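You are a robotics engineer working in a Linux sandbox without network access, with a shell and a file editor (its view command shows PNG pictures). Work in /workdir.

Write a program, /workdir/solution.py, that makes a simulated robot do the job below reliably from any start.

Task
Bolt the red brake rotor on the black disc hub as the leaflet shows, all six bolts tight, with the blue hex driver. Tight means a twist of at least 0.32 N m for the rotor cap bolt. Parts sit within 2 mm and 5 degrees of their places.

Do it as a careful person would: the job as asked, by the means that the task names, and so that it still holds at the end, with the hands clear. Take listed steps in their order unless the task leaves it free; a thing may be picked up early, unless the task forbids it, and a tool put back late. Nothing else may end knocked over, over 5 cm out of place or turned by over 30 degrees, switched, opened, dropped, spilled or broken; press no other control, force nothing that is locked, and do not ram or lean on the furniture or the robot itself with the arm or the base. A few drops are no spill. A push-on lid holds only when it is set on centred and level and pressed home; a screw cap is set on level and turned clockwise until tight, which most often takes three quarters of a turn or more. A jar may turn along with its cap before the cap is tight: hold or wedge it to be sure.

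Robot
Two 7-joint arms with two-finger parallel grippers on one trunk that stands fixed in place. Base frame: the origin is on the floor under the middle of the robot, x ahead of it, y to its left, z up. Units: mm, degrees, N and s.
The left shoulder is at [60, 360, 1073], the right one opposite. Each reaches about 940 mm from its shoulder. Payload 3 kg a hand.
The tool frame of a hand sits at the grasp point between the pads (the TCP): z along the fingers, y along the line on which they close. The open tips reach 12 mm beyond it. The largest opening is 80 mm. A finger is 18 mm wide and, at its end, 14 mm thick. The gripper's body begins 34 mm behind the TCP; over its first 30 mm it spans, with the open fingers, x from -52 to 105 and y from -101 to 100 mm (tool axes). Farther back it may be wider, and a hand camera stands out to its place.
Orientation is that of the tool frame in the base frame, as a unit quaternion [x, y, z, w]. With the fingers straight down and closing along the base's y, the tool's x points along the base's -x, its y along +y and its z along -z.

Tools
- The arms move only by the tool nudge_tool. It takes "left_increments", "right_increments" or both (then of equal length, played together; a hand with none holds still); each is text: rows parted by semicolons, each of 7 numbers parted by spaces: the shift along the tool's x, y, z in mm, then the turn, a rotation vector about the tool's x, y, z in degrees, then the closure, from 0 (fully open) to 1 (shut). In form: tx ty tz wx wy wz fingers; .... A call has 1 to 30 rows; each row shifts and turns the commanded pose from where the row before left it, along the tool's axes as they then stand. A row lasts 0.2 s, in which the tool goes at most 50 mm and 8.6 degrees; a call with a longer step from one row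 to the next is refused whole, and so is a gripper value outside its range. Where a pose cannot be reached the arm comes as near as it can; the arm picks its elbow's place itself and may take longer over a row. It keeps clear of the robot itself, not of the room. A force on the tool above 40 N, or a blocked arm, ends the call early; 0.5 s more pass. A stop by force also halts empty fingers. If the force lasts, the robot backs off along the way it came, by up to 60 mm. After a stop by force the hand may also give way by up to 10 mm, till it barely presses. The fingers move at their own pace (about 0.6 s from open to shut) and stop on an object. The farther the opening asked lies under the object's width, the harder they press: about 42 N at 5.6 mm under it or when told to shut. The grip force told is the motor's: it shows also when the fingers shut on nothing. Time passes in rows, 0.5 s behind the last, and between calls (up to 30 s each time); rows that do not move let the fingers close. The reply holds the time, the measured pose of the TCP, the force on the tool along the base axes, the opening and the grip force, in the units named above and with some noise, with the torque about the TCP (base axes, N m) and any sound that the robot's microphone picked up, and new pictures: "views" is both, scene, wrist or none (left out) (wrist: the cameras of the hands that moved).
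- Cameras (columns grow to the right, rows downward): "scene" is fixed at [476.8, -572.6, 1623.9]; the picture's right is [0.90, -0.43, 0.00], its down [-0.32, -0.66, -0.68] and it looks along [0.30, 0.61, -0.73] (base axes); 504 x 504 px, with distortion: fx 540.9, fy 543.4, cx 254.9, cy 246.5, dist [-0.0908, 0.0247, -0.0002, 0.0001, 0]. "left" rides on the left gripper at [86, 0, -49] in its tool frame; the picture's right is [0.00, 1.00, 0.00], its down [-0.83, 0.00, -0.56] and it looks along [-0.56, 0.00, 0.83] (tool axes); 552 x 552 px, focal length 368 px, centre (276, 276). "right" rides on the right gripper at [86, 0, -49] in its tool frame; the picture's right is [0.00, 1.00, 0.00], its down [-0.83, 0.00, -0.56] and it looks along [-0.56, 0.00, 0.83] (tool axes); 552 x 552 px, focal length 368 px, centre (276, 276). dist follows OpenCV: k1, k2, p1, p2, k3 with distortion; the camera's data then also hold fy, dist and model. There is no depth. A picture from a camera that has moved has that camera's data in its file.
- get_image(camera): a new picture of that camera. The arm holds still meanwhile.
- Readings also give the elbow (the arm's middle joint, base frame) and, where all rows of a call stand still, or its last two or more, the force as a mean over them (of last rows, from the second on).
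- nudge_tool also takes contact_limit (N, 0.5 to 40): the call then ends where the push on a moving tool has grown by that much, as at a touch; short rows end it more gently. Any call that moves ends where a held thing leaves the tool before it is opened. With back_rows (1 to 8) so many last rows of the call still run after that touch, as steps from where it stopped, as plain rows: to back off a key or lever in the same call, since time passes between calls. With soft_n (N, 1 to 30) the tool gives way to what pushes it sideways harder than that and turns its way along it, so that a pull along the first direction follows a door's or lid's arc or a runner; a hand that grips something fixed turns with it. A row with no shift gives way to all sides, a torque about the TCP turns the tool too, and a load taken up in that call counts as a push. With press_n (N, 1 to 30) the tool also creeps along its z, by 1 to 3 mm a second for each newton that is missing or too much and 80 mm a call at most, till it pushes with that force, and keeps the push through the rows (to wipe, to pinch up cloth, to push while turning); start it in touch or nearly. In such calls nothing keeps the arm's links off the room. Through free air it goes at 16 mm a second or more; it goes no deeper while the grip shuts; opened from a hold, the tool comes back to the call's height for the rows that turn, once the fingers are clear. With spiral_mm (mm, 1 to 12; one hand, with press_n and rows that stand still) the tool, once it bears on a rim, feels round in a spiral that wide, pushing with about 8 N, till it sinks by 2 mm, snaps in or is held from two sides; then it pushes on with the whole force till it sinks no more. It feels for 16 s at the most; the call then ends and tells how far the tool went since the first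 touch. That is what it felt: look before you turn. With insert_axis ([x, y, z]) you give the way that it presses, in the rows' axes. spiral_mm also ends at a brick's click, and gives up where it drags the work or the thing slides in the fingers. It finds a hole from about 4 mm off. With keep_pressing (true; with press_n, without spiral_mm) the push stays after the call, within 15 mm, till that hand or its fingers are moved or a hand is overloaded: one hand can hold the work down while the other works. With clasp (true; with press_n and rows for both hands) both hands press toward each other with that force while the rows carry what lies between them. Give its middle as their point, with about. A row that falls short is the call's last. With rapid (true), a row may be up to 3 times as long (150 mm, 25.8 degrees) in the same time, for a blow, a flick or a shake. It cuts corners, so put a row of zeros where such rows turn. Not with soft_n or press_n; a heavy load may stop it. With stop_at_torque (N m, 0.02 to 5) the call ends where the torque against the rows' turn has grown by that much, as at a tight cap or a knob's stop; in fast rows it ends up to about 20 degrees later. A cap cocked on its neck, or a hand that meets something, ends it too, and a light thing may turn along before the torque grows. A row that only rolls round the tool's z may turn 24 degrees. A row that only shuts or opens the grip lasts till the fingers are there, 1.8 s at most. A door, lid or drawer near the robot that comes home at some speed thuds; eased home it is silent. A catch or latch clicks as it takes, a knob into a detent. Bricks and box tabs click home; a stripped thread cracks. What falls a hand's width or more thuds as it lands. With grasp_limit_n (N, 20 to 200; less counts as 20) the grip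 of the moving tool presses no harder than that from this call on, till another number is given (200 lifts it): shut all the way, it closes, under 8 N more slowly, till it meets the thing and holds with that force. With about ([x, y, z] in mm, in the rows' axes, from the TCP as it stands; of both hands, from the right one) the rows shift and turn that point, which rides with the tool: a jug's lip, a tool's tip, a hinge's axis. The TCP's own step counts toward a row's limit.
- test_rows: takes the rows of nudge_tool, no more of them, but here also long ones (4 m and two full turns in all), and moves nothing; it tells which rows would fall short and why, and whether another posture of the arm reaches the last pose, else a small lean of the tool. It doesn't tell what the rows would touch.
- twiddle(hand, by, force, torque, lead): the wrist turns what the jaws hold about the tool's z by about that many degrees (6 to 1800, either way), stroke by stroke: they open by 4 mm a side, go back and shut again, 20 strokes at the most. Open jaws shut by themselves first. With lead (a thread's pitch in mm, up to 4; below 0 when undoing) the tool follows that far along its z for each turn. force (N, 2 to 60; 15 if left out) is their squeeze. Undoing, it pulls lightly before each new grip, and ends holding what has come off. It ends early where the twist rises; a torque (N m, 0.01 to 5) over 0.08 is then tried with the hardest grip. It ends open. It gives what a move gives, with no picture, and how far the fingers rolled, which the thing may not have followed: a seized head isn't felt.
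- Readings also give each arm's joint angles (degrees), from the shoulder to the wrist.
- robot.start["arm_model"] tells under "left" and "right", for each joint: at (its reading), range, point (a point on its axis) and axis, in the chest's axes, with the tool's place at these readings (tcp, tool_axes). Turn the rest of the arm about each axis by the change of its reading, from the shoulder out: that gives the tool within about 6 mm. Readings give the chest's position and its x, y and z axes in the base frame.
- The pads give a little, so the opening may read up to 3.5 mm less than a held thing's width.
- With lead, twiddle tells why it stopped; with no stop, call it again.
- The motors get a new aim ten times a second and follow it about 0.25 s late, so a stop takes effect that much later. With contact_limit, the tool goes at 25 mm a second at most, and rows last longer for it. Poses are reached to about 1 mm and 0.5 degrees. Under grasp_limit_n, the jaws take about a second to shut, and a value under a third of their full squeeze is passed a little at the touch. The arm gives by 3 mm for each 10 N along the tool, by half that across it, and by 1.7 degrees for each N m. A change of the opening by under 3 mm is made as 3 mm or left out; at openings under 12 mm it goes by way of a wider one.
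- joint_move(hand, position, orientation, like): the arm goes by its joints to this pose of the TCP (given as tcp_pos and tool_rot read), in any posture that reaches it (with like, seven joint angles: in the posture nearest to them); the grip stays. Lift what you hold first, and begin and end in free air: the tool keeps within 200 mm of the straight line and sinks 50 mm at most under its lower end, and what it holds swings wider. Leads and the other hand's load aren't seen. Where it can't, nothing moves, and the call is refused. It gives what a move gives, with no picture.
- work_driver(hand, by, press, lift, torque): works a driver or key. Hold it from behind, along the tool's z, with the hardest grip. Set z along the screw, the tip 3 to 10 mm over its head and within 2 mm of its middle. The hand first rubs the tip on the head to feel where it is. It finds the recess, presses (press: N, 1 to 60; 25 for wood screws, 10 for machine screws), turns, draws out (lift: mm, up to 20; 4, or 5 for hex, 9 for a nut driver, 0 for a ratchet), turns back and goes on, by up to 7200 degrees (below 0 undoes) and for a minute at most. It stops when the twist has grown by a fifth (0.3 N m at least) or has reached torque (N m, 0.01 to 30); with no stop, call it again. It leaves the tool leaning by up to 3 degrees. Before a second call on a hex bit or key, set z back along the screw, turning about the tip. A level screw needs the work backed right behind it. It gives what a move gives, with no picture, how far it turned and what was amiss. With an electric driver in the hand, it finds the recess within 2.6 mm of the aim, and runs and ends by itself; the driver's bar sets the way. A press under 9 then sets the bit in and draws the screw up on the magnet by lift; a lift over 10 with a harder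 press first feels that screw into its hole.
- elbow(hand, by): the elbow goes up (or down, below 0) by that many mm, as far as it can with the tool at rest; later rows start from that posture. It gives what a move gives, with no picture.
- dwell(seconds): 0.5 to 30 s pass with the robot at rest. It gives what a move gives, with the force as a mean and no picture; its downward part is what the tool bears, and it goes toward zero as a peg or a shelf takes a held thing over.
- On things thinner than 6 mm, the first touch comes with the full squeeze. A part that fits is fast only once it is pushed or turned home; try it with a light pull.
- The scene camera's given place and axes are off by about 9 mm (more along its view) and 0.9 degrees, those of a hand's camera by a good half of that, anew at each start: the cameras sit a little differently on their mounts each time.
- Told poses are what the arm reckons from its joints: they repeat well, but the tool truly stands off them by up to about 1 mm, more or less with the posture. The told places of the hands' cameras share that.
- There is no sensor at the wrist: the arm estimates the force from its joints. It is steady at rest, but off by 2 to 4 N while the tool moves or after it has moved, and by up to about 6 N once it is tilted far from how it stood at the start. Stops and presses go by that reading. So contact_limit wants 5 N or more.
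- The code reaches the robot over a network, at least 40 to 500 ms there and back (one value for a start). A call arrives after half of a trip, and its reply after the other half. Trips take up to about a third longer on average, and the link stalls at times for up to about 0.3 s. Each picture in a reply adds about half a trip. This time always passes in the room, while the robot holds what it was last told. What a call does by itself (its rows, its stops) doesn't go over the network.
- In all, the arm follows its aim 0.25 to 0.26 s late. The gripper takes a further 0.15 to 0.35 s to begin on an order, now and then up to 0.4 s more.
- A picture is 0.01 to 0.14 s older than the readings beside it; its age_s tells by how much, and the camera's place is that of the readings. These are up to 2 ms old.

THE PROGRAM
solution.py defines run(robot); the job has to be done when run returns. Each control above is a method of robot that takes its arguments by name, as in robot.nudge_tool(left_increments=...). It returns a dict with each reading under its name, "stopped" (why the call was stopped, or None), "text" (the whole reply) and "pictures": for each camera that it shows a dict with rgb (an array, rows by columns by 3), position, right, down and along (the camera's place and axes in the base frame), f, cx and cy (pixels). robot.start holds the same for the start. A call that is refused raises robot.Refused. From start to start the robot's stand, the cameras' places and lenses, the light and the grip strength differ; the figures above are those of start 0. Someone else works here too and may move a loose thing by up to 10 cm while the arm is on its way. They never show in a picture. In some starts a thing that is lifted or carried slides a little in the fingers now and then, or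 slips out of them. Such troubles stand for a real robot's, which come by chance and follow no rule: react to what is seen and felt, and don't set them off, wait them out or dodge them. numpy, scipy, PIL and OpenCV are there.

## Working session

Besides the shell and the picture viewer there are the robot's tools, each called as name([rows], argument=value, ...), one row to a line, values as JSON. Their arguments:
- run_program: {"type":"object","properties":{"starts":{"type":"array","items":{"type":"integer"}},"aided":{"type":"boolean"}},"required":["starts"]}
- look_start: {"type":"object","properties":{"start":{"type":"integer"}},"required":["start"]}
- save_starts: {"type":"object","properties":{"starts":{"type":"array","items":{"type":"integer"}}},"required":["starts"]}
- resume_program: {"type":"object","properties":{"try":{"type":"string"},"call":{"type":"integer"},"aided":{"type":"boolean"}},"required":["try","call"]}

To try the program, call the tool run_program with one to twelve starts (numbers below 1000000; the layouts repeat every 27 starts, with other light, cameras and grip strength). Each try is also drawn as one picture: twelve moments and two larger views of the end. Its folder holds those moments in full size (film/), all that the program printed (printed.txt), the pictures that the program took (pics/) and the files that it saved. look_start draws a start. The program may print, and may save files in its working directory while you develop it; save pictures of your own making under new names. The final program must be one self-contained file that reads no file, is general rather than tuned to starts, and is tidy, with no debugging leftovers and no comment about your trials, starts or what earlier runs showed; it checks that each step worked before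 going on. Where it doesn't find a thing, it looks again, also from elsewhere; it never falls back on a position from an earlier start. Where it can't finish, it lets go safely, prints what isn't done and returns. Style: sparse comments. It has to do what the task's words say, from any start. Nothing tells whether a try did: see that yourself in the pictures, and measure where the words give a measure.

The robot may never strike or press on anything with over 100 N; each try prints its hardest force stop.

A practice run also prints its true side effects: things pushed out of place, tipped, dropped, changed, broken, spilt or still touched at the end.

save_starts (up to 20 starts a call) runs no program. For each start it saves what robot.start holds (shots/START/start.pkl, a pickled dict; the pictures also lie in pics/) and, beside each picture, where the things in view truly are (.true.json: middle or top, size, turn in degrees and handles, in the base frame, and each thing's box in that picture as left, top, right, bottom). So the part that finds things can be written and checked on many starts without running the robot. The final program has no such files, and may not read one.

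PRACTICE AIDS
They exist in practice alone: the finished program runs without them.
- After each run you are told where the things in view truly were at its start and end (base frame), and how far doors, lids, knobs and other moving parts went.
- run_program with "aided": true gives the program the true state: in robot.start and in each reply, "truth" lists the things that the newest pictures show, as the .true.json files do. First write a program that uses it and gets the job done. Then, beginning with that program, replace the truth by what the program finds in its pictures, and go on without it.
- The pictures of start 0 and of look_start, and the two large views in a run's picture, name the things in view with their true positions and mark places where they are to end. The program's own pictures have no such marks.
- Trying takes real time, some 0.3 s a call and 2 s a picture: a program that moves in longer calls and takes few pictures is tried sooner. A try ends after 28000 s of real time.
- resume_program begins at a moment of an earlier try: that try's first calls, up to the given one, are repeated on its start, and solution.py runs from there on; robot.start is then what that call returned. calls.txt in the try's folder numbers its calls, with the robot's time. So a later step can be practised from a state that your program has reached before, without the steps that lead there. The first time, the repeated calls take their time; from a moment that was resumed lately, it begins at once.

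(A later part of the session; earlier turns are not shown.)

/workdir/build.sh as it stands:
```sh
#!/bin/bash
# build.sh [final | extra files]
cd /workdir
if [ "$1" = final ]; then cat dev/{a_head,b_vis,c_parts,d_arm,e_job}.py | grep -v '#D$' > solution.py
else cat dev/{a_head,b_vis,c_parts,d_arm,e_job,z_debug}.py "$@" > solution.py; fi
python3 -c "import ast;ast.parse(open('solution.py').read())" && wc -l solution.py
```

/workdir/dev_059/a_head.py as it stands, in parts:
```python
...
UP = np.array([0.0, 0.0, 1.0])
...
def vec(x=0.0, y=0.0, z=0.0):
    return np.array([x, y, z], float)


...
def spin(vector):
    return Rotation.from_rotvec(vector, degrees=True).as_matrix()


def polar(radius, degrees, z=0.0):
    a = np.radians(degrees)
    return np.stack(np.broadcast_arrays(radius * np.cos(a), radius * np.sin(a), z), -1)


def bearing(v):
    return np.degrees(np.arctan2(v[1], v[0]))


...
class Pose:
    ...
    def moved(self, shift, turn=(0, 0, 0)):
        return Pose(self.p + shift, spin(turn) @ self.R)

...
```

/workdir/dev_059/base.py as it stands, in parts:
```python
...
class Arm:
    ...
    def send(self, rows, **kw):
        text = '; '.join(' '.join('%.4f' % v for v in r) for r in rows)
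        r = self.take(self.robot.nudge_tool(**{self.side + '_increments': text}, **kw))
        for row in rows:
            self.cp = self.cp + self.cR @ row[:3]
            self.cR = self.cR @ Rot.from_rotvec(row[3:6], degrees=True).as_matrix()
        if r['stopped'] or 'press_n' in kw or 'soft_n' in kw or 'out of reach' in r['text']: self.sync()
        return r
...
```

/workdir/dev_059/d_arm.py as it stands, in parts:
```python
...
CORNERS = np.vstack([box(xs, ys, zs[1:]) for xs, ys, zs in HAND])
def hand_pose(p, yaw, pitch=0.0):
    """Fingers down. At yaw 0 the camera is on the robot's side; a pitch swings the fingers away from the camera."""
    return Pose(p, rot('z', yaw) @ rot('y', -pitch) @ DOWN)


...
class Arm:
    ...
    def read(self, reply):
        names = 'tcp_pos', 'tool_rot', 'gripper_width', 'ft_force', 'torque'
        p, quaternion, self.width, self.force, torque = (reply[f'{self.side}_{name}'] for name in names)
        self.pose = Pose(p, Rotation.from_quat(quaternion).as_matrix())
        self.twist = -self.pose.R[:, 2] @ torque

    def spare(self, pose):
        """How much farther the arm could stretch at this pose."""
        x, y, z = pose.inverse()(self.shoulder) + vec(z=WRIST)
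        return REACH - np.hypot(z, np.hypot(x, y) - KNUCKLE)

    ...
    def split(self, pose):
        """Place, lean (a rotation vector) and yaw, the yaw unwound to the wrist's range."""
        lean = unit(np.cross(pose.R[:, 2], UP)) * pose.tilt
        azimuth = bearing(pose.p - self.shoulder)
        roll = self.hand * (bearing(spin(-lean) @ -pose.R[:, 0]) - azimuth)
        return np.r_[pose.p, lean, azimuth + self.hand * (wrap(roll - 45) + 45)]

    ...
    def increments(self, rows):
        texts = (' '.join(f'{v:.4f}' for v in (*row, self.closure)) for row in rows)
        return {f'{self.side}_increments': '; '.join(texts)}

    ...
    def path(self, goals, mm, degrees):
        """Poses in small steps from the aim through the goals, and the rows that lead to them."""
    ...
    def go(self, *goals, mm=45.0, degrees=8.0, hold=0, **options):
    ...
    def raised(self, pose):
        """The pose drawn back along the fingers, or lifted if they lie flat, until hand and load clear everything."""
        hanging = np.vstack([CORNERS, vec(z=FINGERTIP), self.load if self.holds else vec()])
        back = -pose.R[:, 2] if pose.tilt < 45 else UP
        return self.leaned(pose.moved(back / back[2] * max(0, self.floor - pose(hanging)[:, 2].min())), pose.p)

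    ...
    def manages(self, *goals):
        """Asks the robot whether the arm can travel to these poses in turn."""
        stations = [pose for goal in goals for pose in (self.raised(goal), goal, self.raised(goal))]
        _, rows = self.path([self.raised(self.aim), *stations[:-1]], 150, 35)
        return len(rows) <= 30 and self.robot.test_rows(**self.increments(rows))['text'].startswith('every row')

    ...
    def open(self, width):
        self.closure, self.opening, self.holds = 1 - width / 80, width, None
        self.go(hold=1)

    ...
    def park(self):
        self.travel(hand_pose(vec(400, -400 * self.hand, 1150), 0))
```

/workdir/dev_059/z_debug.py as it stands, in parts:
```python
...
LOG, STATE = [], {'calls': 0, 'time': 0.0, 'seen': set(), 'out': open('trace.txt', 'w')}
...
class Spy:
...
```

```bash
cd /workdir; cat dev/ik.py; cat dev/t95.py | head -60; cat dev/t96.py | head -60; cat dev/z_debug.py; cat dev/drop.py; cat dev/h_driver2.py; cat dev/off.py
```

```text
_s = pickle.load(open('/workdir/shots/0/start.pkl', 'rb'))
_m = _s['arm_model']['right']; _chest = np.array(_s['chest position'])
_at, _rng, _pt, _ax = (np.array(_m[k], float) for k in ('at', 'range', 'point', 'axis'))
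_T0 = Pose(_m['tcp'], Rotation.from_matrix(np.array(_m['tool_axes']).T).as_matrix())
def fk(q):
    T, pts = Pose(_chest), []
    for a, p, d in zip(unit(_ax), _pt, q - _at):
        pts.append(T(p)); R = spin(a * d)
        T = T @ Pose(p - R @ p, R)
    return T @ _T0, np.array(pts)
def ik(goal, q0, w=0.02):
    mid, half = _rng.mean(1), np.ptp(_rng, axis=1) / 2
    def cost(q):
        T, _ = fk(q)
        return np.r_[T.p - goal.p, 3 * Rotation.from_matrix(T.R @ goal.R.T).as_rotvec(degrees=True), w * (q - q0), 0.5 * ((q - mid) / half) ** 8]
    r = least_squares(cost, np.clip(q0, _rng[:, 0] + .1, _rng[:, 1] - .1), bounds=_rng.T, max_nfev=30)
    return r.x, np.abs(r.fun[:6]).max()
def follow(poses, q):
    worst, margin = 0, 99
    for p in poses:
        q, e = ik(p, q); worst = max(worst, e); margin = min(margin, np.minimum(q - _rng[:, 0], _rng[:, 1] - q).min())
    return q, worst, margin
exec(open('/workdir/dev/off.py').read()); exec(open('/workdir/dev/ik.py').read())
job = job_of('runs/059_start215/state_0932_recover_driver.pkl')
arm = job.right
for block in ((700, -170), (750, -220), (800, -120), (850, -220)):
  print('block', block)
  for heading in range(-90, 151, 20):
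    for side in (1, -1):
        z = polar(1, heading); y = UP * side; x = np.cross(y, z)
        goal = Pose([*block, 945], np.array([x, y, z]).T)
        if arm.spare(goal) < 0: continue
        arm.aim = hand_pose(vec(650, -250, 1050), 0)
        arm.aim = hand_pose(vec(650, -250, 1050), arm.split(goal)[6])
        q, _ = ik(arm.aim, _at + [0, 30, 0, -10, 0, 20, 0], 0.005)
        poses, _ = arm.path([goal.moved(UP * 150), goal], 60, 15)
        q, worst, margin = follow(poses, q)
        pts = fk(q)[1]
        print('  ', heading, side, 'spare %.0f' % arm.spare(goal), 'roll %.0f' % (arm.split(goal)[6] - bearing(goal.p - arm.shoulder)), arm.can_roll(goal), arm.sags(goal), 'err %.1f margin %.0f' % (worst, margin), q.round(0), 'elbow', pts[3].round(0), 'wrist', pts[5].round(0))
exec(open('/workdir/dev/off.py').read()); exec(open('/workdir/dev/ik.py').read())
job = job_of('runs/059_start215/state_0932_recover_driver.pkl')
arm = job.right
for p in (vec(600, -270, 835), vec(640, -270, 1000), vec(700, -170, 835), vec(800, -200, 835)):
  print(p)
  az = bearing(p - arm.shoulder)
  for tilt in (0, 20, 30, 40, 50, 63):
    out = []
    for d in (0, 20, 40, 60, 90, 135, 180):
        goal = Pose(p, spin(polar(-tilt, az + d + 90)) @ hand_pose(p, az + 40).R)
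        if arm.spare(goal) < 0: out.append(' ' * 16); continue
        arm.aim = hand_pose(p + UP * 150, az + 40)
        q, _ = ik(arm.aim, _at + [0, 30, 0, -10, 0, 20, 0], 0.005)
        poses, _ = arm.path([goal.moved(UP * 150), goal], 60, 15)
        q, worst, margin = follow(poses, q)
        out.append('%4.0f %4.0f %4.0f%s ' % (q[4], q[5], q[6], '!' if worst > 1 else ' '))
    print(tilt, '|'.join(out))


# ---------------------------------------------------------------- development only
import pickle, sys, time, traceback
np.set_printoptions(suppress=True, precision=2, linewidth=220)
LOG, STATE = [], {'calls': 0, 'time': 0.0, 'seen': set(), 'out': open('trace.txt', 'w')}
Pose.__repr__ = lambda s: '<%.2f %.2f %.2f y%.2f t%.2f>' % (*s.p, s.yaw, s.tilt)


def dbg(*items):
    def show(v):
        return '%.2f' % v if isinstance(v, float) else '[%s]' % ' '.join(map(show, v)) if isinstance(v, (list, tuple)) else str(v)
    print('%4d %6.1f' % (STATE['calls'], STATE['time']), *map(show, items), file=STATE['out'], flush=True)


class Spy:
    def __init__(self, robot):
        self.robot, self.start, self.Refused = robot, robot.start, robot.Refused

    def __getattr__(self, name):
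        def call(**kw):
            reply = getattr(self.robot, name)(**kw)
            STATE['calls'] += 1
            STATE['time'] = reply.get('time', STATE['time'])
            STATE['reply'] = reply
            if name == 'get_image':
                STATE['picture'] = reply['pictures'][kw['camera']]
                STATE['truth'] = reply.get('truth', [])
            return reply
        return call


_send, _look = Arm.send, Arm.look


def send(self, rows, **options):
    try:
        return _send(self, rows, **options)
    finally:
        r, s = STATE['reply'], self.side
        dbg('   ', s[0], sys._getframe(1).f_code.co_name, len(rows), self.pose, 'e', self.pose.p - self.aim.p, 'f', r[s + '_ft_force'], 'tw', float(self.twist), 'w', self.width, 'g', r[s + '_grasp_force'],
            (r['stopped'] or '')[:100], 'OUT OF REACH' * ('out of reach' in r['text']), *[l for l in r['text'].split('\n') if 'sound' in l or 'first touch' in l])


def look(self):
    aim = self.aim
    view = _look(self)
    dbg('    look', len(LOG), 'e', view.tool.p - aim.p, Rotation.from_matrix(view.tool.R @ aim.R.T).as_rotvec(degrees=True))
    LOG.append(dict(side=self.side, tcp=view.tool.p, mount=self.mount.copy(), width=self.width, truth=STATE['truth'], where=sys._getframe(1).f_code.co_name))
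    pickle.dump(dict(LOG[-1], picture=STATE['picture']), open('v%03d.pkl' % (len(LOG) - 1), 'wb'))
    for t in STATE['truth']:
        key = str((t['name'], t['centre'], t.get('yaw'), t.get('tilt')))
        if key not in STATE['seen'] and any(w in t['name'] for w in ('brake rotor', 'hub', 'hex', 'bolt')) and t['centre'][2] != 825:
            STATE['seen'].add(key)
            dbg('        TRUE', t['name'], t['centre'], t.get('yaw'), t.get('tilt'), t.get('foot_top_z'))
    return view


Arm.send, Arm.look = send, look


def failed(job, trouble):
    dbg('##### TROUBLE', trouble)
    print('at call', STATE['calls'], STATE['time'])
    mark(job, 'trouble')
    for camera in ('scene', 'right'):
        for t in job.right.robot.get_image(camera=camera).get('truth', []):
            dbg('        NOW', t['name'], t['centre'], t.get('yaw'), t.get('tilt'), t.get('foot_top_z')) if any(w in t['name'] for w in ('red brake', 'hub', 'hex', 'bolt')) and t['centre'][2] != 825 else 0


def mark(job, name):
    dbg('=====', name)
    def plain(v):
        return ('Pose', v.p, v.R) if isinstance(v, Pose) else {k: plain(x) for k, x in v.items()} if isinstance(v, dict) else v
    state = {k: plain(v) for k, v in vars(job).items() if not isinstance(v, Arm)}
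    for arm in (job.left, job.right):
        state[arm.side] = {k: plain(v) for k, v in vars(arm).items() if k != 'robot'}
    pickle.dump((STATE['calls'], state), open('state_%04d_%s.pkl' % (STATE['calls'], name), 'wb'))


def restored(robot, state):
    def rich(v):
        return Pose(*v[1:]) if isinstance(v, tuple) and v and isinstance(v[0], str) and v[0] == 'Pose' else {k: rich(x) for k, x in v.items()} if isinstance(v, dict) else v
    STATE['calls'], state = state
    job = _Job.__new__(_Job)
    for side in ('left', 'right'):
        arm = Arm.__new__(Arm)
        vars(arm).update(rich(state.pop(side)), robot=robot)
        setattr(job, side, arm)
    vars(job).update(rich(state))
    return job


_run, _Job = run, Job


def run(robot):
    _run(Spy(robot))


# DROPS: {thing: how many times it is let go in mid-travel}
import random
_go = Arm.go
DROPPED = []
def go(self, *goals, **options):
    caller = sys._getframe(1)
    if not (caller.f_code.co_name == 'travel' and caller.f_back.f_code.co_name in ('mount_rotor', 'lower_bolt', 'tighten') and DROPS.get(self.holds, 0) > 0
            and caller.f_back.f_back.f_code.co_name != 'return_bolt' and random.random() < CHANCE):
        return _go(self, *goals, **options)
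    DROPS[self.holds] -= 1
    rows = []
    self.send = lambda r, **o: rows.extend(r)
    _go(self, *goals, **options)
    del self.send
    at = random.randrange(0, max(1, min(len(rows) - 5, 13)))
    rows = rows[:at + 4]
    wide = 1 - (GRIP_WIDTHS[self.holds][1] + 6.5) / 80
    text = '; '.join(' '.join(f'{v:.4f}' for v in (*row, 1.0 if i < at else wide)) for i, row in enumerate(rows))
    self.read(self.robot.nudge_tool(**{self.side + '_increments': text})); self.aim = self.pose
    dbg('DROPPED', self.holds, at, len(rows), self.pose)
    DROPPED.append(self.holds)
    _go(self, hold=2)
Arm.go = go
CHANCE = 1
DROPS = {'driver': 1}
PATIENCE = 5
import glob, pickle, sys, re
exec(''.join(open(f'/workdir/dev/{n}.py').read() for n in ('a_head', 'b_vis', 'c_parts', 'd_arm', 'e_job')))
np.set_printoptions(suppress=True, precision=2, linewidth=220)
Pose.__repr__ = lambda s: '<%.2f %.2f %.2f y%.2f t%.2f>' % (*s.p, s.yaw, s.tilt)
def told_tcp(p):
    return (Pose(p['position'], np.array([p['right'], p['down'], p['along']]).T) @ CAMERA.inverse()).p
def dbg(*a):
    if VERBOSE: print(*a)
VERBOSE = False
def job_of(f):
    def rich(v):
        return Pose(*v[1:]) if isinstance(v, tuple) and v and isinstance(v[0], str) and v[0] == 'Pose' else {k: rich(x) for k, x in v.items()} if isinstance(v, dict) else v
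    _, state = pickle.load(open(f, 'rb'))
    job = Job.__new__(Job)
    for side in ('left', 'right'):
        arm = Arm.__new__(Arm)
        vars(arm).update(rich(state.pop(side)), robot=None)
        setattr(job, side, arm)
    vars(job).update(rich(state))
    return job
def looks(pattern, where=None):
    for f in sorted(glob.glob(f'/workdir/runs/{pattern}/v*.pkl')):
        d = pickle.load(open(f, 'rb'))
        if where is None or d['where'] == where:
            v = View(d['picture'], d.get('tcp', told_tcp(d['picture'])), d['mount'], d['width']); v.file, v.truth, v.side = f, d['truth'], d['side']
            yield v
def after(v, word):
    n = int(v.file[-7:-4]); lines = open(v.file[:-8] + 'trace.txt').read().split('\n')
    i = next(k for k, l in enumerate(lines) if f' look {n} ' in l)
    for l in lines[i + 1:]:
        if ' look ' in l: return
        if l[12:].startswith(word): return l[12:]
def pose_of(text):
    x, y, z, yaw = map(float, re.search(r'<(\S+) (\S+) (\S+) y(\S+) ', text).groups())
    return upright(vec(x, y, z), yaw)
def draw(v, parts, scale=3, crop=None):
    im = cv2.resize(v.rgb.astype(np.uint8), None, fx=scale, fy=scale, interpolation=cv2.INTER_CUBIC)
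    for model, pose in parts:
        e = find_edges(v, model, pose, 2)
        for uv in v.project(pose(e[:, :3])):
            cv2.circle(im, tuple(np.round((uv + .5) * scale - .5).astype(int)), 1, (0, 255, 0), -1)
    if crop is not None:
        c = (v.project(crop[0]) * scale).astype(int); h = crop[1] * scale
        im = cv2.copyMakeBorder(im, h, h, h, h, cv2.BORDER_CONSTANT)[max(c[1], 0):max(c[1], 0) + 2 * h, max(c[0], 0):max(c[0], 0) + 2 * h]
    return im
def sheet(ims, cols=4, name='/workdir/v/a.png'):
    h, w = max(i.shape[0] for i in ims), max(i.shape[1] for i in ims)
    out = np.zeros((h * -(-len(ims) // cols), w * cols, 3), np.uint8)
    for k, i in enumerate(ims):
        out[k // cols * h:k // cols * h + i.shape[0], k % cols * w:k % cols * w + i.shape[1]] = i
    cv2.imwrite(name, out[..., ::-1])
```

```bash
cd /workdir; cat runs/05[269]_start*/printed.txt | grep -v '^$' | grep -E '^[a-z_]+: ' | sort | uniq -c | sort -rn | head -40; ls runs | tail -30; du -sh runs; df -h . | tail -1
```

```text
     46 recover_bolt: there is no room for the hand where the part has fallen
     22 start_bolt: the bolt is not in the fingers
     12 return_driver: the driver does not enter its block
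      4 survey: out of the right arm's reach
      4 recover_driver: the right hand was stopped in row 1 (right hand): the force on the tool passed its limit at 40 N (the readings are from after the stop); the commanded pose is now the measured one
      3 tighten: the driver has slid in the fingers
      3 survey: the rotor was not found
      2 take_driver: the driver is not in the fingers
      2 recover_driver: the fallen part is not in the fingers
      2 recover_bolt: the fallen part is not in the fingers
      2 mount_rotor: the rotor is not in the fingers
      1 take_bolt: the right hand was stopped in row 1 (right hand): the force on the tool passed its limit at 40 N (the readings are from after the stop); the commanded pose is now the measured one
      1 start_bolt: the bolt is not where it should be
      1 return_driver: the driver is not in the fingers
      1 recover_driver: there is no room for the hand where the part has fallen
      1 recover_driver: the driver was not found
      1 recover_bolt: a bolt was not found
      1 mount_rotor: the rotor is not where it should be
      1 mount_rotor: the rotor is not seated
      1 mount_rotor: the left hand was stopped in row 1 (left hand): the force on the tool passed its limit at 40 N (the readings are from after the stop); the commanded pose is now the measured one
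055_start182
055_start183
055_start184
055_start185
056_start200
056_start201
056_start202
056_start203
056_start204
056_start205
056_start206
056_start207
056_start208
056_start209
056_start210
056_start211
057_start204
058_start205
059_start212
059_start213
059_start214
059_start215
059_start216
059_start217
059_start218
059_start219
059_start220
059_start221
059_start222
059_start223
24G	runs
/dev/vda        252G   27G   55G  33% /
```

```bash
cd /workdir; cat > dev/x_arm.py <<'EOF'


def run(robot):
    import random
    random.seed(int(abs(robot.start['right_tcp_pos'][0]) * 10))
    robot = Spy(robot)
    arm, left = Arm(robot, 'right'), Arm(robot, 'left')
    left.park(); arm.park()
    rest = robot.start['right_joint angles']
    data = []
    def state():
        r = STATE['reply']
        return np.array(r['right_joint angles']), np.array(r['right_elbow'])
    for k in range(110):
        p = vec(random.uniform(560, 720), random.uniform(-330, -100), 0)
        tilt = random.choice((0, 20, 30, 40, 50, 63, 90, 90, 90))
        az = bearing(p - arm.shoulder)
        d = random.uniform(-180, 180)
        roll = random.uniform(-112, 195)
        if tilt == 90:
            d = random.uniform(20, 130)
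            z = polar(1, az + d); y = UP * random.choice((1, -1))
            R = np.array([np.cross(y, z), y, z]).T
        else:
            R = spin(polar(-tilt, az + d + 90)) @ hand_pose(p, az + roll).R
        goal = Pose(p, R)
        goal.p[2] = 965 - goal(np.vstack([CORNERS, vec(z=12)]))[:, 2].min() + (60 if tilt > 45 else 0)
        if arm.spare(goal) < 0: continue
        start = hand_pose(vec(600, -280, 1080), az + random.uniform(-100, 180))
        try:
            arm.go(start)
            told = arm.manages(goal)
            arm.go(goal, hold=1)
            q, elbow = state()
            miss = np.linalg.norm(arm.pose.p - goal.p), np.degrees(Rotation.from_matrix(arm.pose.R @ goal.R.T).magnitude())
            arm.aim = arm.pose if miss[0] > 5 else arm.aim
            arm.go(start, hold=1)
            back = np.linalg.norm(arm.pose.p - start.p), np.degrees(Rotation.from_matrix(arm.pose.R @ start.R.T).magnitude())
            q2, _ = state()
        except (Trouble, robot.Refused) as t:
            print(k, 'trouble', t); arm.aim = arm.pose; back = (99, 99); miss = (99, 99); q, elbow = state(); q2 = q
        print(k, 'tilt', tilt, 'd %.0f roll %.0f' % (d, arm.split(goal)[6] - az), told, 'miss %.0f %.0f' % miss, q.round(), elbow.round(), 'back %.0f %.0f' % back, q2.round())
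        data.append((goal.p, goal.R, told, miss, q, elbow, back, q2))
        if back[0] > 5 or back[1] > 4 or abs(q2[4]) > 90:
            try:
                arm.aim = arm.pose
                reply = robot.joint_move(hand='right', position=[500, -300, 1150], orientation=[0, 1, 0, 0], like=list(rest))
                arm.read(reply); arm.aim = arm.pose
                print('   joint_move', arm.pose, reply['stopped'], np.round(reply['right_joint angles']))
            except robot.Refused as t:
                print('   refused', t)
    pickle.dump(data, open('arm.pkl', 'wb'))
    arm.park()
EOF
./build.sh dev/x_arm.py
```

```text
1771 solution.py
```

run_program(starts=[0,1], aided=true)

```text
start 0: the program ran to its end; ended at 1322 s after 441 calls; force stops 0; side effects: none; picture: runs/060_start0/film.png
truly, at the start (base frame, mm): red brake rotor middle [760.0, 240.0, 838.0], turned -70.0 degrees; rotor cap bolt middle [690.0, -30.0, 825.0], turned -90.0 degrees; rotor cap bolt middle [690.0, -58.0, 825.0], turned -90.0 degrees; rotor cap bolt middle [690.0, -86.0, 825.0], turned -90.0 degrees; rotor cap bolt middle [690.0, -114.0, 825.0], turned -90.0 degrees; rotor cap bolt middle [690.0, -142.0, 825.0], turned -90.0 degrees; rotor cap bolt middle [690.0, -170.0, 825.0], turned -90.0 degrees; blue hex driver middle [800.0, -120.0, 871.0], turned -90.0 degrees
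truly, at the end (base frame, mm): red brake rotor middle [760.0, 240.0, 838.0], turned -70.0 degrees; rotor cap bolt middle [690.0, -30.0, 825.0], turned -90.0 degrees; rotor cap bolt middle [690.0, -58.0, 825.0], turned -90.0 degrees; rotor cap bolt middle [690.0, -86.0, 825.0], turned -90.0 degrees; rotor cap bolt middle [690.0, -114.0, 825.0], turned -90.0 degrees; rotor cap bolt middle [690.0, -142.0, 825.0], turned -90.0 degrees; rotor cap bolt middle [690.0, -170.0, 825.0], turned -90.0 degrees
  92. -154.]
93 tilt 90 d 74 roll -16 True miss 2 1 [-112.  -33.   93.  127.  104.  124.  -40.] [ 201. -227. 1336.] back 1 1 [-98. -74.  71. 112.  68. 101. -70.]
94 tilt 90 d 30 roll -60 True miss 3 1 [-88. -22.  93. 130. 137.  67. -42.] [ 137. -237. 1365.] back 1 1 [ -92.  -56.   78.  114.   54.   86. -200.]
95 tilt 90 d 38 roll 128 True miss 3 1 [ -86.  -68.   83.  140.  157.  104. -193.] [ 123.  -67. 1203.] back 1 1 [-100.  -79.   69.  112.   71.  104.  -17.]
96 tilt 90 d 75 roll -15 True miss 3 1 [-124.  -47.  106.  106.  122.  127.  -29.] [ 265. -199. 1270.] back 1 1 [-101.  -81.   68.  112.   73.  107.   20.]
97 tilt 20 d -17 roll 166 True miss 1 1 [ -76.  -47.   91.  134.   66.   43. -208.] [  84. -114. 1286.] back 1 1 [ -89.  -45.   81.  115.   46.   79. -175.]
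99 tilt 20 d 175 roll 102 True miss 1 1 [-103.  -53.   93.  114.   46.   91. -138.] [ 199. -131. 1259.] back 1 1 [-98. -73.  72. 112.  67.  99. -17.]
100 tilt 50 d 61 roll -106 True miss 2 1 [-121.  -45.   99.  110.   96.   89.   52.] [ 251. -202. 1286.] back 1 1 [ -89.  -43.   82.  115.   44.   77. -199.]
101 tilt 40 d -146 roll 138 True miss 1 1 [-108.  -60.   99.   94.   26.  101. -164.] [ 223. -118. 1220.] back 1 1 [ -93.  -58.   77.  113.   56.   88. -122.]
102 tilt 90 d 127 roll 217 True miss 1 1 [-151.  -74.   95.   74.  135.  179. -209.] [ 367. -282. 1151.] back 1 1 [-102.  -83.   67.  112.   75.  109.   45.]
103 tilt 40 d 155 roll -39 True miss 2 1 [-122.  -78.   85.   96.   62.  130.  -10.] [ 292. -142. 1146.] back 1 1 [ -94.  -61.   76.  113.   58.   90. -150.]
104 tilt 50 d -66 roll 195 True miss 2 1 [ -78.  -60.   90.  116.   20.   42. -201.] [  84.  -75. 1231.] back 1 1 [ -85.  -30.   84.  117.   32.   70. -176.]
105 tilt 63 d 35 roll 154 True miss 2 1 [ -60.   42.   89.  126.   31.    0. -200.] [ 239. -504. 1306.] back 1 1 [-103.    2.  112.  118.   -2.   63.  -83.]
106 tilt 90 d 47 roll -43 True miss 2 1 [-75.  29.  91. 129.  95.  46. -50.] [ 180. -484. 1350.] back 1 1 [-105.    2.  114.  118.   -2.   62. -138.]
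107 tilt 30 d -110 roll 75 True miss 2 1 [-112.  -50.  120.   87.   14.   74.  -82.] [ 226. -136. 1243.] back 1 1 [-100.    3.  110.  118.   -3.   62. -133.]
108 tilt 40 d 100 roll 15 True miss 2 1 [-125.  -24.  112.  116.   55.   88.  -56.] [ 212. -278. 1350.] back 1 1 [-102.    2.  111.  118.   -2.   63. -145.]
109 tilt 40 d -28 roll 33 True miss 2 1 [-100.  -19.  110.  133.  -24.    5.   -6.] [ 158. -243. 1362.] back 1 1 [-104.    2.  113.  118.   -2.   62.  -76.]

start 1: the program ran to its end; ended at 1251 s after 434 calls; force stops 0; side effects: none; picture: runs/060_start1/film.png
truly, at the start (base frame, mm): red brake rotor middle [660.0, 190.0, 838.0], turned -70.0 degrees; rotor cap bolt middle [590.0, -80.0, 825.0], turned -90.0 degrees; rotor cap bolt middle [590.0, -136.0, 825.0], turned -90.0 degrees; rotor cap bolt middle [590.0, -164.0, 825.0], turned -90.0 degrees; rotor cap bolt middle [590.0, -192.0, 825.0], turned -90.0 degrees; rotor cap bolt middle [590.0, -220.0, 825.0], turned -90.0 degrees; blue hex driver middle [700.0, -170.0, 871.0], turned -90.0 degrees; rotor leaflet middle [860.0, -230.0, 933.0], turned -90.0 degrees; black disc hub middle [685.0, 20.0, 877.0], turned -90.0 degrees; rotor job board middle [640.0, 20.0, 824.0], turned -90.0 degrees; green star driver middle [630.0, 479.0, 806.0], turned -90.0 degrees
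truly, at the end (base frame, mm): red brake rotor middle [660.0, 190.0, 838.0], turned -70.0 degrees; rotor cap bolt middle [590.0, -80.0, 825.0], turned -90.0 degrees; rotor cap bolt middle [590.0, -108.0, 825.0], turned -90.0 degrees; rotor cap bolt middle [590.0, -136.0, 825.0], turned -90.0 degrees; rotor cap bolt middle [590.0, -164.0, 825.0], turned -90.0 degrees; rotor cap bolt middle [590.0, -192.0, 825.0], turned -90.0 degrees; rotor cap bolt middle [590.0, -220.0, 825.0], turned -90.0 degrees; green star driver middle [630.0, 479.0, 806.0], turned -90.0 degrees; blue hex driver middle [700.0, -170.0, 871.0], turned -90.0 degrees
0 [-103.  -48.  102.  106.   64.   98.   48.] [ 194. -137. 1270.] back 1 0 [ -78.   -8.   84.  118.    9.   63. -140.]
93 tilt 50 d -50 roll 64 True miss 1 0 [-82. -57.  94. 115.  29.  28. -72.] [ 102.  -82. 1239.] back 1 0 [-84. -22.  85. 117.  24.  67. -98.]
94 tilt 20 d 63 roll 20 True miss 1 0 [-106.  -28.  103.  124.   58.   58.  -63.] [ 181. -225. 1344.] back 1 0 [-86. -30.  84. 116.  32.  70. -67.]
95 tilt 90 d 59 roll 149 True miss 1 0 [-114.  -42.  107.  111.  127.  107. -208.] [ 226. -182. 1291.] back 1 0 [-97. -71.  72. 112.  66.  98. -40.]
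96 tilt 20 d 59 roll 101 True miss 1 0 [ -98.  -51.   97.  114.   76.   74. -148.] [ 178. -123. 1264.] back 1 0 [ -92.  -53.   79.  114.   52.   84. -153.]
97 tilt 90 d 113 roll 203 True miss 1 0 [ -76.   76.   89.  104.   13.   92. -185.] [ 213. -639. 1148.] back 0 0 [-79.  -8.  84. 118.   9.  63. -94.]
98 tilt 63 d 52 roll 64 True miss 1 0 [ -48.  -15.   46.  137.   87.   65. -131.] [  86. -300. 1393.] back 1 0 [-78.  -8.  84. 118.   9.  63. -63.]
99 tilt 63 d 36 roll -110 True miss 1 0 [-111.  -14.  106.  124.  103.   47.   30.] [ 170. -294. 1373.] back 2 0 [-82. -17.  85. 118.  19.  65. -31.]
100 tilt 90 d 73 roll 163 True miss 1 0 [ -58.   64.   84.  106.   34.   49. -196.] [ 283. -561. 1202.] back 2 0 [ -67.   -3.   74.  118.    4.   63. -132.]
101 tilt 90 d 26 roll -64 True miss 1 0 [-36. -26.  32. 155. 136.  62. -48.] [  26. -281. 1388.] back 1 0 [-74.  -6.  81. 118.   7.  63. -18.]
102 tilt 63 d -88 roll 119 True miss 1 0 [-75. -36. 102. 117. -30.  66. -96.] [  85. -147. 1319.] back 1 0 [-63.  -3.  71. 118.   3.  63. -95.]
103 tilt 0 d 62 roll 92 True miss 2 0 [-64.  15.  77. 128. -20.  50. -78.] [ 177. -416. 1373.] back 1 0 [-71.  -4.  78. 118.   5.  63. -20.]
105 tilt 90 d 103 roll 13 True miss 1 0 [-32.  50.  49.  77.  47. 102. -21.] [ 328. -455. 1233.] back 1 0 [ -58.   -2.   66.  118.    2.   63. -168.]
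106 tilt 50 d -10 roll -70 True miss 1 0 [-67. -30.  85. 135.  91.   7.   2.] [  77. -189. 1351.] back 1 0 [ -62.   -3.   70.  118.    3.   62. -126.]
107 tilt 90 d 121 roll 31 True miss 1 0 [-34.  68.  54.  47.  36. 123. -10.] [ 354. -481. 1147.] back 1 0 [ -62.   -3.   70.  118.    3.   62. -101.]
108 tilt 20 d -101 roll -17 True miss 1 0 [-39.  12.  62. 125. -34.  61.  44.] [ 184. -368. 1375.] back 1 0 [ -65.   -3.   73.  118.    3.   63. -104.]
109 tilt 90 d 32 roll 122 True miss 1 0 [ -81.  -44.   79.  142.  145.   85. -209.] [ 105. -139. 1310.] back 1 0 [-94. -62.  76. 113.  59.  91. -76.]
```

```bash
cd /workdir; grep -hvE 'True miss [0-3] [0-2] .* back [0-2] [0-2] ' runs/060_start*/printed.txt; cat runs/060_start*/printed.txt | wc -l
```

```text
31 tilt 40 d 62 roll 177 False miss 13 14 [ 118.    7. -116.  134.   53.   50. -209.] [ 125. -324. 1391.] back 0 0 [  95.   27.  -96.  117.   29.   68. -116.]
87 tilt 90 d 90 roll 0 True miss 4 1 [-148.  -50.  132.   76.  112.  127.  -25.] [ 328. -268. 1235.] back 1 1 [ -90.  -45.   81.  115.   46.   79. -208.]
210
```

```bash
cd /workdir; grep -n -m3 'OUT OF REACH' runs/059_start219/trace.txt | cut -c1-200; n=$(grep -n -m1 'OUT OF REACH' runs/059_start219/trace.txt | cut -d: -f1); sed -n "$((n-14)),$((n+14))p" runs/059_start219/trace.txt | cut -c1-230; ls runs/059_start219 | grep -v pkl; head -5 runs/059_start219/calls.txt | cut -c1-300
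```

```text
564: 417  876.6     r go 30 <581.10 -338.40 982.00 y-31.68 t25.70> e [0. 0. 0.] f [0.50 1.10 0.20] tw -0.02 w 6.60 g 31.90  OUT OF REACH
576: 429  917.2     r go 18 <618.00 -347.50 870.50 y-70.50 t23.81> e [0. 0. 0.] f [0.30 -0.70 -0.50] tw -0.13 w 16.90 g 0.00  OUT OF REACH
578: 431  919.4     r go 17 <611.40 -352.10 887.20 y-70.86 t24.37> e [0. 0. 0.] f [0.90 0.50 1.00] tw -0.15 w 67.80 g 0.00  OUT OF REACH
 405  847.1     r go 18 <667.40 -265.40 948.00 y8.72 t0.36> e [ 0.43  0.45 -1.2 ] f [0.90 1.20 0.30] tw -0.02 w 67.80 g 0.10  
 406  847.1     look 77 e [ 0.43  0.45 -1.2 ] [-0.3   0.17 -0.16]
 406  847.1 glint [ 640.86 -269.91  832.68] 0.23040089 score 8.77 [ 641.06 -269.6   832.58] [ 0.01  0.   -1.  ]
 407  847.1 retrieve 214 False [<639.89 -269.90 841.32 y14.00 t40.00> <660.78 -349.93 813.60 y-90.00 t15.00>]
 408  857.4     r go 1 <667.30 -265.40 948.10 y8.72 t0.36> e [ 0.12  0.22 -0.5 ] f [1.00 1.20 0.40] tw -0.02 w 16.90 g 0.10  
 409  862.0     r go 13 <627.50 -273.60 856.90 y14.26 t40.17> e [ 0.09 -0.59  0.26] f [0.80 1.00 0.50] tw -0.22 w 16.90 g 0.10  
 410  863.9     r go 6 <640.00 -269.60 843.80 y14.26 t40.17> e [ 0.11  0.3  -0.52] f [-0.10 1.70 2.10] tw -0.02 w 16.90 g 0.00  
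 411  866.0     r go 10 <640.00 -269.80 842.40 y14.26 t40.17> e [0. 0. 0.] f [0.00 1.00 3.00] tw -0.11 w 16.90 g 0.00 stopped in row 6 (right hand): the force on the tool changed by as much as was asked; the commanded  
 412  867.6     r go 7 <639.80 -269.80 842.40 y14.12 t40.18> e [0. 0. 0.] f [0.10 0.60 3.00] tw -0.09 w 16.90 g 0.10 stopped in row 4 (right hand): the force on the tool changed by as much as was asked; the commanded  
 412  867.6 felt [-0.09  0.1   1.08]
 413  868.5     r go 1 <639.90 -269.80 842.40 y14.26 t40.17> e [ 0.1  0.  -0.4] f [0.00 0.60 3.00] tw -0.07 w 16.90 g 0.00  
 414  869.8     r go 1 <640.00 -269.80 842.50 y13.94 t39.86> e [ 0.2  0.  -0.3] f [0.20 0.90 1.70] tw -0.13 w 7.00 g 31.70  
 415  870.8     r go 1 <640.00 -269.80 842.50 y13.94 t39.86> e [ 0.2  0.  -0.3] f [0.20 1.00 1.60] tw -0.13 w 7.00 g 32.50  
 416  872.5     r go 5 <627.90 -273.10 858.20 y13.94 t39.86> e [ 0.63 -0.2   0.12] f [0.60 1.00 1.30] tw -0.43 w 6.60 g 31.40  
 417  876.6     r go 30 <581.10 -338.40 982.00 y-31.68 t25.70> e [0. 0. 0.] f [0.50 1.10 0.20] tw -0.02 w 6.60 g 31.90  OUT OF REACH
 418  883.4     r go 30 <590.70 -339.20 951.90 y-40.03 t24.46> e [-2.91  1.01 -3.02] f [0.30 0.40 1.30] tw 0.02 w 6.60 g 31.70  
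 419  890.3     r go 30 <600.70 -340.50 924.40 y-47.52 t23.53> e [-5.43  1.52 -3.44] f [-0.70 0.80 1.30] tw 0.01 w 6.60 g 31.50  
 420  897.2     r go 30 <608.30 -340.70 897.80 y-55.59 t23.48> e [-10.34   3.13  -2.97] f [1.00 1.00 0.80] tw -0.12 w 6.60 g 32.30  
 421  904.7     r go 30 <618.00 -341.40 872.00 y-63.67 t23.38> e [-13.16   4.24  -1.69] f [-0.50 0.40 2.00] tw -0.06 w 6.60 g 31.60  
 422  910.6     r go 30 <627.00 -341.00 851.50 y-70.46 t23.75> e [0. 0. 0.] f [1.40 2.90 1.40] tw -0.18 w 0.00 g 25.40 stopped in row 26 (right hand): the held thing left the tool; the commanded pose is now the measured 
 422  910.6 ##### TROUBLE the fallen part is not in the fingers
 422  910.6 ===== trouble
 425  912.2     l go 1 <400.70 399.40 1149.80 y179.89 t0.36> e [ 0.1 -0.1 -0.1] f [-0.20 0.70 -0.30] tw -0.22 w 68.20 g 0.10  
 426  913.1     l go 1 <400.00 400.10 1149.60 y179.89 t0.36> e [ 0.   0.1 -0.4] f [0.00 0.70 -0.10] tw -0.19 w 68.20 g 0.20  
 427  914.1     l go 1 <399.90 400.10 1149.60 y179.89 t0.36> e [-0.1  0.1 -0.4] f [-0.10 0.80 -0.20] tw -0.19 w 68.20 g 0.10  
 428  916.1     r go 1 <625.80 -340.60 850.20 y-70.46 t23.75> e [-1.2  0.4 -1.3] f [1.00 2.50 0.90] tw -0.03 w 16.90 g 0.00  
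 429  917.2     r go 18 <618.00 -347.50 870.50 y-70.50 t23.81> e [0. 0. 0.] f [0.30 -0.70 -0.50] tw -0.13 w 16.90 g 0.00  OUT OF REACH
 430  918.5     r go 1 <618.10 -347.30 870.70 y-70.50 t23.81> e [0.1 0.2 0.2] f [-0.30 0.20 0.90] tw -0.19 w 67.80 g 0.10  
 431  919.4     r go 17 <611.40 -352.10 887.20 y-70.86 t24.37> e [0. 0. 0.] f [0.90 0.50 1.00] tw -0.15 w 67.80 g 0.00  OUT OF REACH
calls.txt
film
film.png
pics
printed.txt
solution.py
trace.txt
1 1.4 s nudge_tool
2 3.7 s nudge_tool
3 5.0 s nudge_tool
4 5.9 s nudge_tool
5 7.3 s nudge_tool
```

```bash
cd /workdir; cat > dev/x_arm2.py <<'EOF'


def run(robot):
    robot = Spy(robot)
    arm, left = Arm(robot, 'right'), Arm(robot, 'left')
    rest = robot.start['right_joint angles']
    def show(name):
        r = STATE['reply']
        print(name, arm.pose, np.round(r['right_joint angles']), np.round(r['right_elbow']), [l for l in r['text'].split('\n') if 'out of reach' in l])
    arm.floor = 968
    arm.go(hold=1)
    show('start')
    place = hand_pose(vec(660.78, -349.93, 813.6), 90, 15)
    print(place)
    text = lambda goal: robot.test_rows(**arm.increments(arm.path([arm.raised(arm.aim), arm.raised(goal), goal], 150, 35)[1]))['text']
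    print(text(place))
    poses, rows = arm.path([arm.raised(arm.aim), arm.raised(place), place.moved(UP * 10)], 25, 8)
    print(len(rows))
    print(robot.test_rows(**arm.increments(rows[:30]))['text'])
    for k in range(0, len(rows), 3):
        arm.aim = poses[min(k + 3, len(poses) - 1)]; want = arm.aim
        arm.send(rows[k:k + 3])
        show(str(want))
        if np.linalg.norm(arm.pose.p - want.p) > 10: break
    arm.aim = arm.pose
    arm.go(arm.pose.moved(UP * 80), mm=10); show('lift')
    arm.go(arm.pose.moved(UP * 80), mm=10); show('lift')
    try:
        reply = robot.joint_move(hand='right', position=[400, -400, 1150], orientation=[0, 1, 0, 0], like=list(rest))
        arm.read(reply); arm.aim = arm.pose
        show('joint_move'); print(reply['text'][:300])
    except robot.Refused as t:
        print('   refused', t)
EOF
./build.sh dev/x_arm2.py
```

```text
1751 solution.py
```

resume_program(try="059_start219", call=416, aided=true)

```text
start 219: the program ran to its end; ended at 891 s after 11 calls; force stops 0; side effects: none; picture: runs/061_start219/film.png
truly, at the start (base frame, mm): red brake rotor middle [710.0, 140.0, 838.0], turned -70.0 degrees; rotor cap bolt middle [640.0, -130.0, 825.0], turned -90.0 degrees; rotor cap bolt middle [640.0, -158.0, 825.0], turned -90.0 degrees; rotor cap bolt middle [640.0, -186.0, 825.0], turned -90.0 degrees; rotor cap bolt middle [640.0, -214.0, 825.0], turned -90.0 degrees; rotor cap bolt middle [640.0, -242.0, 825.0], turned -90.0 degrees; rotor cap bolt middle [640.0, -270.0, 825.0], turned -90.0 degrees; blue hex driver middle [750.0, -220.0, 871.0], turned -90.0 degrees; rotor job board middle [690.0, -30.0, 824.0], turned -90.0 degrees; black disc hub middle [735.0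, -30.0, 877.0], turned -90.0 degrees
truly, at the end (base frame, mm): red brake rotor middle [736.0, -30.0, 931.0], turned -90.0 degrees; rotor cap bolt middle [640.0, -130.0, 825.0], turned -90.0 degrees; rotor cap bolt middle [640.0, -158.0, 825.0], turned -90.0 degrees; rotor cap bolt middle [626.0, -255.0, 812.0], turned -122.0 degrees; rotor cap bolt middle [718.0, -18.0, 931.0], turned -113.0 degrees; rotor cap bolt middle [756.0, -20.0, 931.0], turned -72.0 degrees; rotor cap bolt middle [735.0, -52.0, 931.0], turned -8.0 degrees; green star driver middle [680.0, 429.0, 806.0], turned -90.0 degrees
truly, parts that move: mountain bike axle turns from 0 (shut) to 360 (open) degrees: -0 at the start, -0 to -0 on the way, -0 at the end
start <628.00 -273.10 858.30 y14.26 t40.07> [ 160.  -30. -149.  141.   16.  -28. -209.] [ 281. -394. 1311.] []
<660.78 -349.93 813.60 y-90.00 t15.00>
right hand would fall short: row 4, 5, 6, 7, 8 (row 4: joint 3, 5, 6 at its end (1 is at the shoulder); short by 12.0 mm and 8.0 degrees; another posture of the arm reaches the last pose)
28
right hand would fall short: row 14, 15, 16, 17, 18, 19, 20, 21, 24, 26 (row 14: joint 3, 5, 6 at its end (1 is at the shoulder); short by 12.0 mm and 8.0 degrees; another posture of the arm reaches the last pose)
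<586.86 -283.62 909.20 y13.94 t39.86> <586.30 -283.70 908.50 y14.07 t40.09> [ 150.  -17. -140.  152.   11.  -25. -201.] [ 219. -391. 1357.] []
<545.62 -294.24 960.21 y13.94 t39.86> <545.20 -294.70 959.90 y14.17 t40.06> [ 117.    1. -119.  158.  -33.  -20. -160.] [ 140. -358. 1390.] []
<550.29 -311.59 977.55 y-4.50 t34.76> <550.30 -310.90 977.60 y-4.31 t35.13> [ 140.   -5. -146.  130. -140.  -17.  -42.] [ 163. -385. 1382.] []
<577.91 -332.29 978.06 y-26.47 t27.45> <577.70 -331.90 978.10 y-26.64 t27.45> [ 156.  -15. -158.  114. -164.  -29.    7.] [ 213. -396. 1359.] []
<605.53 -353.00 978.57 y-45.85 t20.94> <585.50 -338.30 976.70 y-33.22 t25.85> [ 158.  -17. -162.  110. -164.  -32.   14.] [ 226. -398. 1351.] ['right hand out of reach, approached as far as the arm can: row 2 (row 2: joint 3, 5, 6 at its end (1 is at the shoulder); short by 12.0 mm and 8.0 degrees)']
lift <584.50 -337.70 985.00 y-33.71 t26.19> [ 159.  -16. -162.  110. -165.  -33.   15.] [ 221. -395. 1355.] ['right hand out of reach, approached as far as the arm can: row 2 (row 2: joint 3, 5, 6 at its end (1 is at the shoulder); short by 12.0 mm and 1.0 degrees)']
lift <583.50 -338.10 992.60 y-33.78 t26.79> [ 158.  -15. -161.  111. -164.  -33.   14.] [ 215. -395. 1358.] ['right hand out of reach, approached as far as the arm can: row 2 (row 2: joint 3, 5, 6 at its end (1 is at the shoulder); short by 12.0 mm and 1.0 degrees)']
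joint_move <399.70 -399.80 1150.20 y-179.89 t0.26> [-28. -42.  17. 143.  12.  77. -18.] [ -63. -266. 1360.] []
time: 890.8
left_tcp_pos: [401.0, 399.6, 1149.8]
left_tool_rot: [0.001, 1.0, 0.003, -0.001]
left_ft_force: [0.7, 1.8, 0.5]
left_torque: [-0.17, -0.02, -0.23]
left_gripper_width: 68.2
left_grasp_force: 0.1
left_joint angles: [-11.7, -39.6, 4.2, 143.4, 2.4, 76.2, -9.2]
left_elbow: [-73.8, 325.9, 1369.
```

```bash
cd /workdir; cat dev/t74.py; cat dev/t92.py; grep -h -B3 -A8 ' set ' runs/059_start21[24]/trace.txt | cut -c1-200; grep -c fallen runs/*/trace.txt | grep -v ':0'
```

```text
exec(open('/workdir/dev/off.py').read())
import time
def describe(p):
    return '(yaw %.0f tilt %.0f)' % (p.yaw, p.tilt)
cases = []
for s in (168, 170, 171, 173):
    for f in sorted(glob.glob(f'runs/054_start{s}/state_*survey.pkl')):
        job = job_of(f)
        if job.at['driver'].tilt > 20: cases.append((s, job))
for s, p, yaw in ((164, (780.59, 260.2, 818.42), -51), (167, (661.2, -249.4, 818), -89), (163, (540, -4, 818.4), 150)):
    job = job_of(glob.glob(f'runs/054_start{s}/state_*take_driver.pkl')[0]); job.at['driver'] = Pose(p, rot('z', yaw) @ rot('x', 180)); cases.append((s, job))
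for s, job in cases:
    driver, block = job.at['driver'], job.at['block']
    rod, body, others = driver @ Pose(TIP), driver(SHAPES['driver']), np.vstack([job.obstacles('driver'), job.at['rack'](BOARD_EDGE)])
    t = time.time()
    picks = job.pinches(FALLEN_DRIVER, rod, body, others); job.layings_made = 0
    st = next(job.stowings(FALLEN_DRIVER, rod, picks, others, block.p), None)
    la = None if st else next(job.layings(FALLEN_DRIVER, rod, body, picks, others), None)
    print(s, driver, len(picks), 'STOW ' + ' '.join(map(describe, st)) if st else 'LAY ' + ' '.join(map(describe, la)) + str(la[1] @ la[0].inverse() @ driver) if la else 'NONE', '%.1f' % (time.time() - t), flush=True)
raise SystemExit
for f in sorted(glob.glob('runs/054_start16[39]/state_01*survey.pkl')) + sorted(glob.glob('runs/054_start1*/state_*mount_rotor.pkl')):
    job = job_of(f)
    def stop(*a, **k): raise Stop
    job.right.open = stop
    try: job.take_driver()
    except Stop: print(f, job.handle)
exec(open('/workdir/dev/off.py').read())
import sys
run = sys.argv[1]; ns = list(map(int, sys.argv[2:]))
ims = []
for n in ns:
    d = pickle.load(open(f'runs/{run}/v{n:03d}.pkl', 'rb'))
    im = d['picture']['rgb'].astype(np.uint8).copy()
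    cv2.putText(im, str(n), (5, 25), 0, 0.8, (255, 255, 0), 2)
    ims.append(im)
sheet(ims, 3)
  72  134.0     l go 3 <636.50 15.80 939.50 y76.77 t0.23> e [-0.54  0.62  0.3 ] f [0.70 -0.40 0.20] tw -0.06 w 17.80 g 30.40  
  73  137.9     l go 15 <637.20 15.20 934.10 y76.93 t0.41> e [0. 0. 0.] f [1.30 -0.80 2.30] tw -0.00 w 17.80 g 31.40 stopped in row 15 (left hand): the force on the tool changed by as much as was aske
  74  139.7     l go 6 <637.60 15.30 934.00 y76.35 t0.49> e [0.56 0.12 3.3 ] f [2.30 0.30 5.50] tw -0.02 w 17.80 g 30.00  
  74  139.7 set -0.21 <706.51 -1.10 931.43 y-29.94 t0.39>
  75  141.7     l go 1 <637.40 15.30 934.00 y76.35 t0.41> e [0.36 0.12 3.3 ] f [1.70 -0.30 0.50] tw -0.08 w 26.80 g 0.00  
  76  143.3     l go 5 <637.10 15.20 955.50 y76.35 t0.00> e [ 0.06  0.02 -0.2 ] f [1.50 -0.60 -2.00] tw 0.09 w 26.80 g 0.00  
  77  147.4     l go 17 <675.90 -1.30 1035.10 y-179.54 t4.70> e [ 0.02 -0.09 -0.56] f [0.80 -0.80 0.50] tw 0.08 w 26.80 g 0.10  
  78  147.4     look 22 e [ 0.02 -0.09 -0.56] [-0.12  0.14 -0.27]
  79  150.3     l go 10 <690.80 24.70 1035.00 y120.61 t4.68> e [ 0.21 -0.41 -0.66] f [0.90 -0.90 0.30] tw -0.02 w 26.80 g 0.00  
  80  150.3     look 23 e [ 0.21 -0.41 -0.66] [ 0.29  0.16 -0.16]
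  80  150.3 mounted <706.37 -0.92 931.99 y-29.71 t0.19> 0.83 <706.11 -0.68 929.64 y-29.59 t0.00> 0.86 <706.03 -0.78 929.64 y-29.59 t0.00>
  81  153.6     l go 11 <400.10 399.60 1150.60 y179.77 t0.16> e [ 0.1 -0.4  0.6] f [1.40 -1.40 -0.80] tw 0.03 w 26.80 g 0.10  
--
  74  128.8     l go 3 <634.00 12.30 938.60 y76.19 t0.47> e [ 0.14 -0.2   0.37] f [-1.10 -1.70 -1.50] tw 0.04 w 17.80 g 31.90  
  75  131.9     l go 15 <633.70 12.50 933.70 y76.36 t0.77> e [0. 0. 0.] f [1.20 -0.50 0.10] tw 0.05 w 17.80 g 32.30 stopped in row 13 (left hand): the force on the tool changed by as much as was asked
  76  133.9     l go 7 <634.20 12.20 932.60 y76.36 t0.95> e [ 0.34 -0.3   2.87] f [-0.30 0.20 4.90] tw 0.10 w 17.80 g 31.60  
  76  133.9 set -0.70 <703.01 -4.78 930.34 y-30.42 t0.39>
  77  135.9     l go 1 <634.20 12.30 932.50 y76.36 t0.95> e [ 0.34 -0.2   2.77] f [1.00 0.00 -0.30] tw 0.08 w 26.80 g 0.10  
  78  137.5     l go 5 <633.70 12.00 954.40 y76.36 t0.83> e [-0.16 -0.5  -0.33] f [1.70 0.80 -1.60] tw -0.13 w 26.80 g 0.20  
  79  141.5     l go 17 <672.60 -5.10 1034.20 y-179.56 t5.06> e [ 0.08 -0.45 -0.86] f [0.50 -0.50 -0.80] tw -0.01 w 26.80 g 0.10  
  80  141.5     look 22 e [ 0.08 -0.45 -0.86] [ 0.21  0.07 -0.03]
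  81  144.3     l go 10 <688.00 21.10 1035.50 y120.51 t4.56> e [ 0.61 -0.47  0.44] f [0.10 -0.30 -0.80] tw -0.01 w 26.80 g 0.00  
  82  144.3     look 23 e [ 0.61 -0.47  0.44] [0.31 0.16 0.13]
  82  144.3 mounted <702.05 -2.17 931.76 y-30.45 t0.12> 0.49 <702.56 -2.90 929.04 y-30.37 t0.00> 0.91 <702.67 -4.42 929.04 y-30.37 t0.00>
  83  147.4     l go 11 <399.00 398.70 1149.00 y179.89 t0.57> e [-1.  -1.3 -1. ] f [-1.10 0.80 0.90] tw 0.01 w 26.80 g 0.00  
runs/052_start186/trace.txt:4
runs/052_start187/trace.txt:4
runs/052_start188/trace.txt:4
runs/052_start189/trace.txt:2
runs/052_start190/trace.txt:4
runs/052_start194/trace.txt:4
runs/052_start197/trace.txt:3
runs/053_start186/trace.txt:1
runs/053_start188/trace.txt:1
runs/053_start194/trace.txt:1
runs/053_start196/trace.txt:1
runs/054_start164/trace.txt:4
runs/054_start167/trace.txt:20
runs/054_start168/trace.txt:1
runs/054_start170/trace.txt:5
runs/054_start171/trace.txt:2
runs/054_start173/trace.txt:2
runs/055_start175/trace.txt:35
runs/055_start176/trace.txt:4
runs/055_start178/trace.txt:20
runs/055_start179/trace.txt:80
runs/055_start183/trace.txt:13
runs/055_start184/trace.txt:7
runs/056_start204/trace.txt:9
runs/059_start214/trace.txt:11
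runs/059_start215/trace.txt:50
runs/059_start219/trace.txt:13
```

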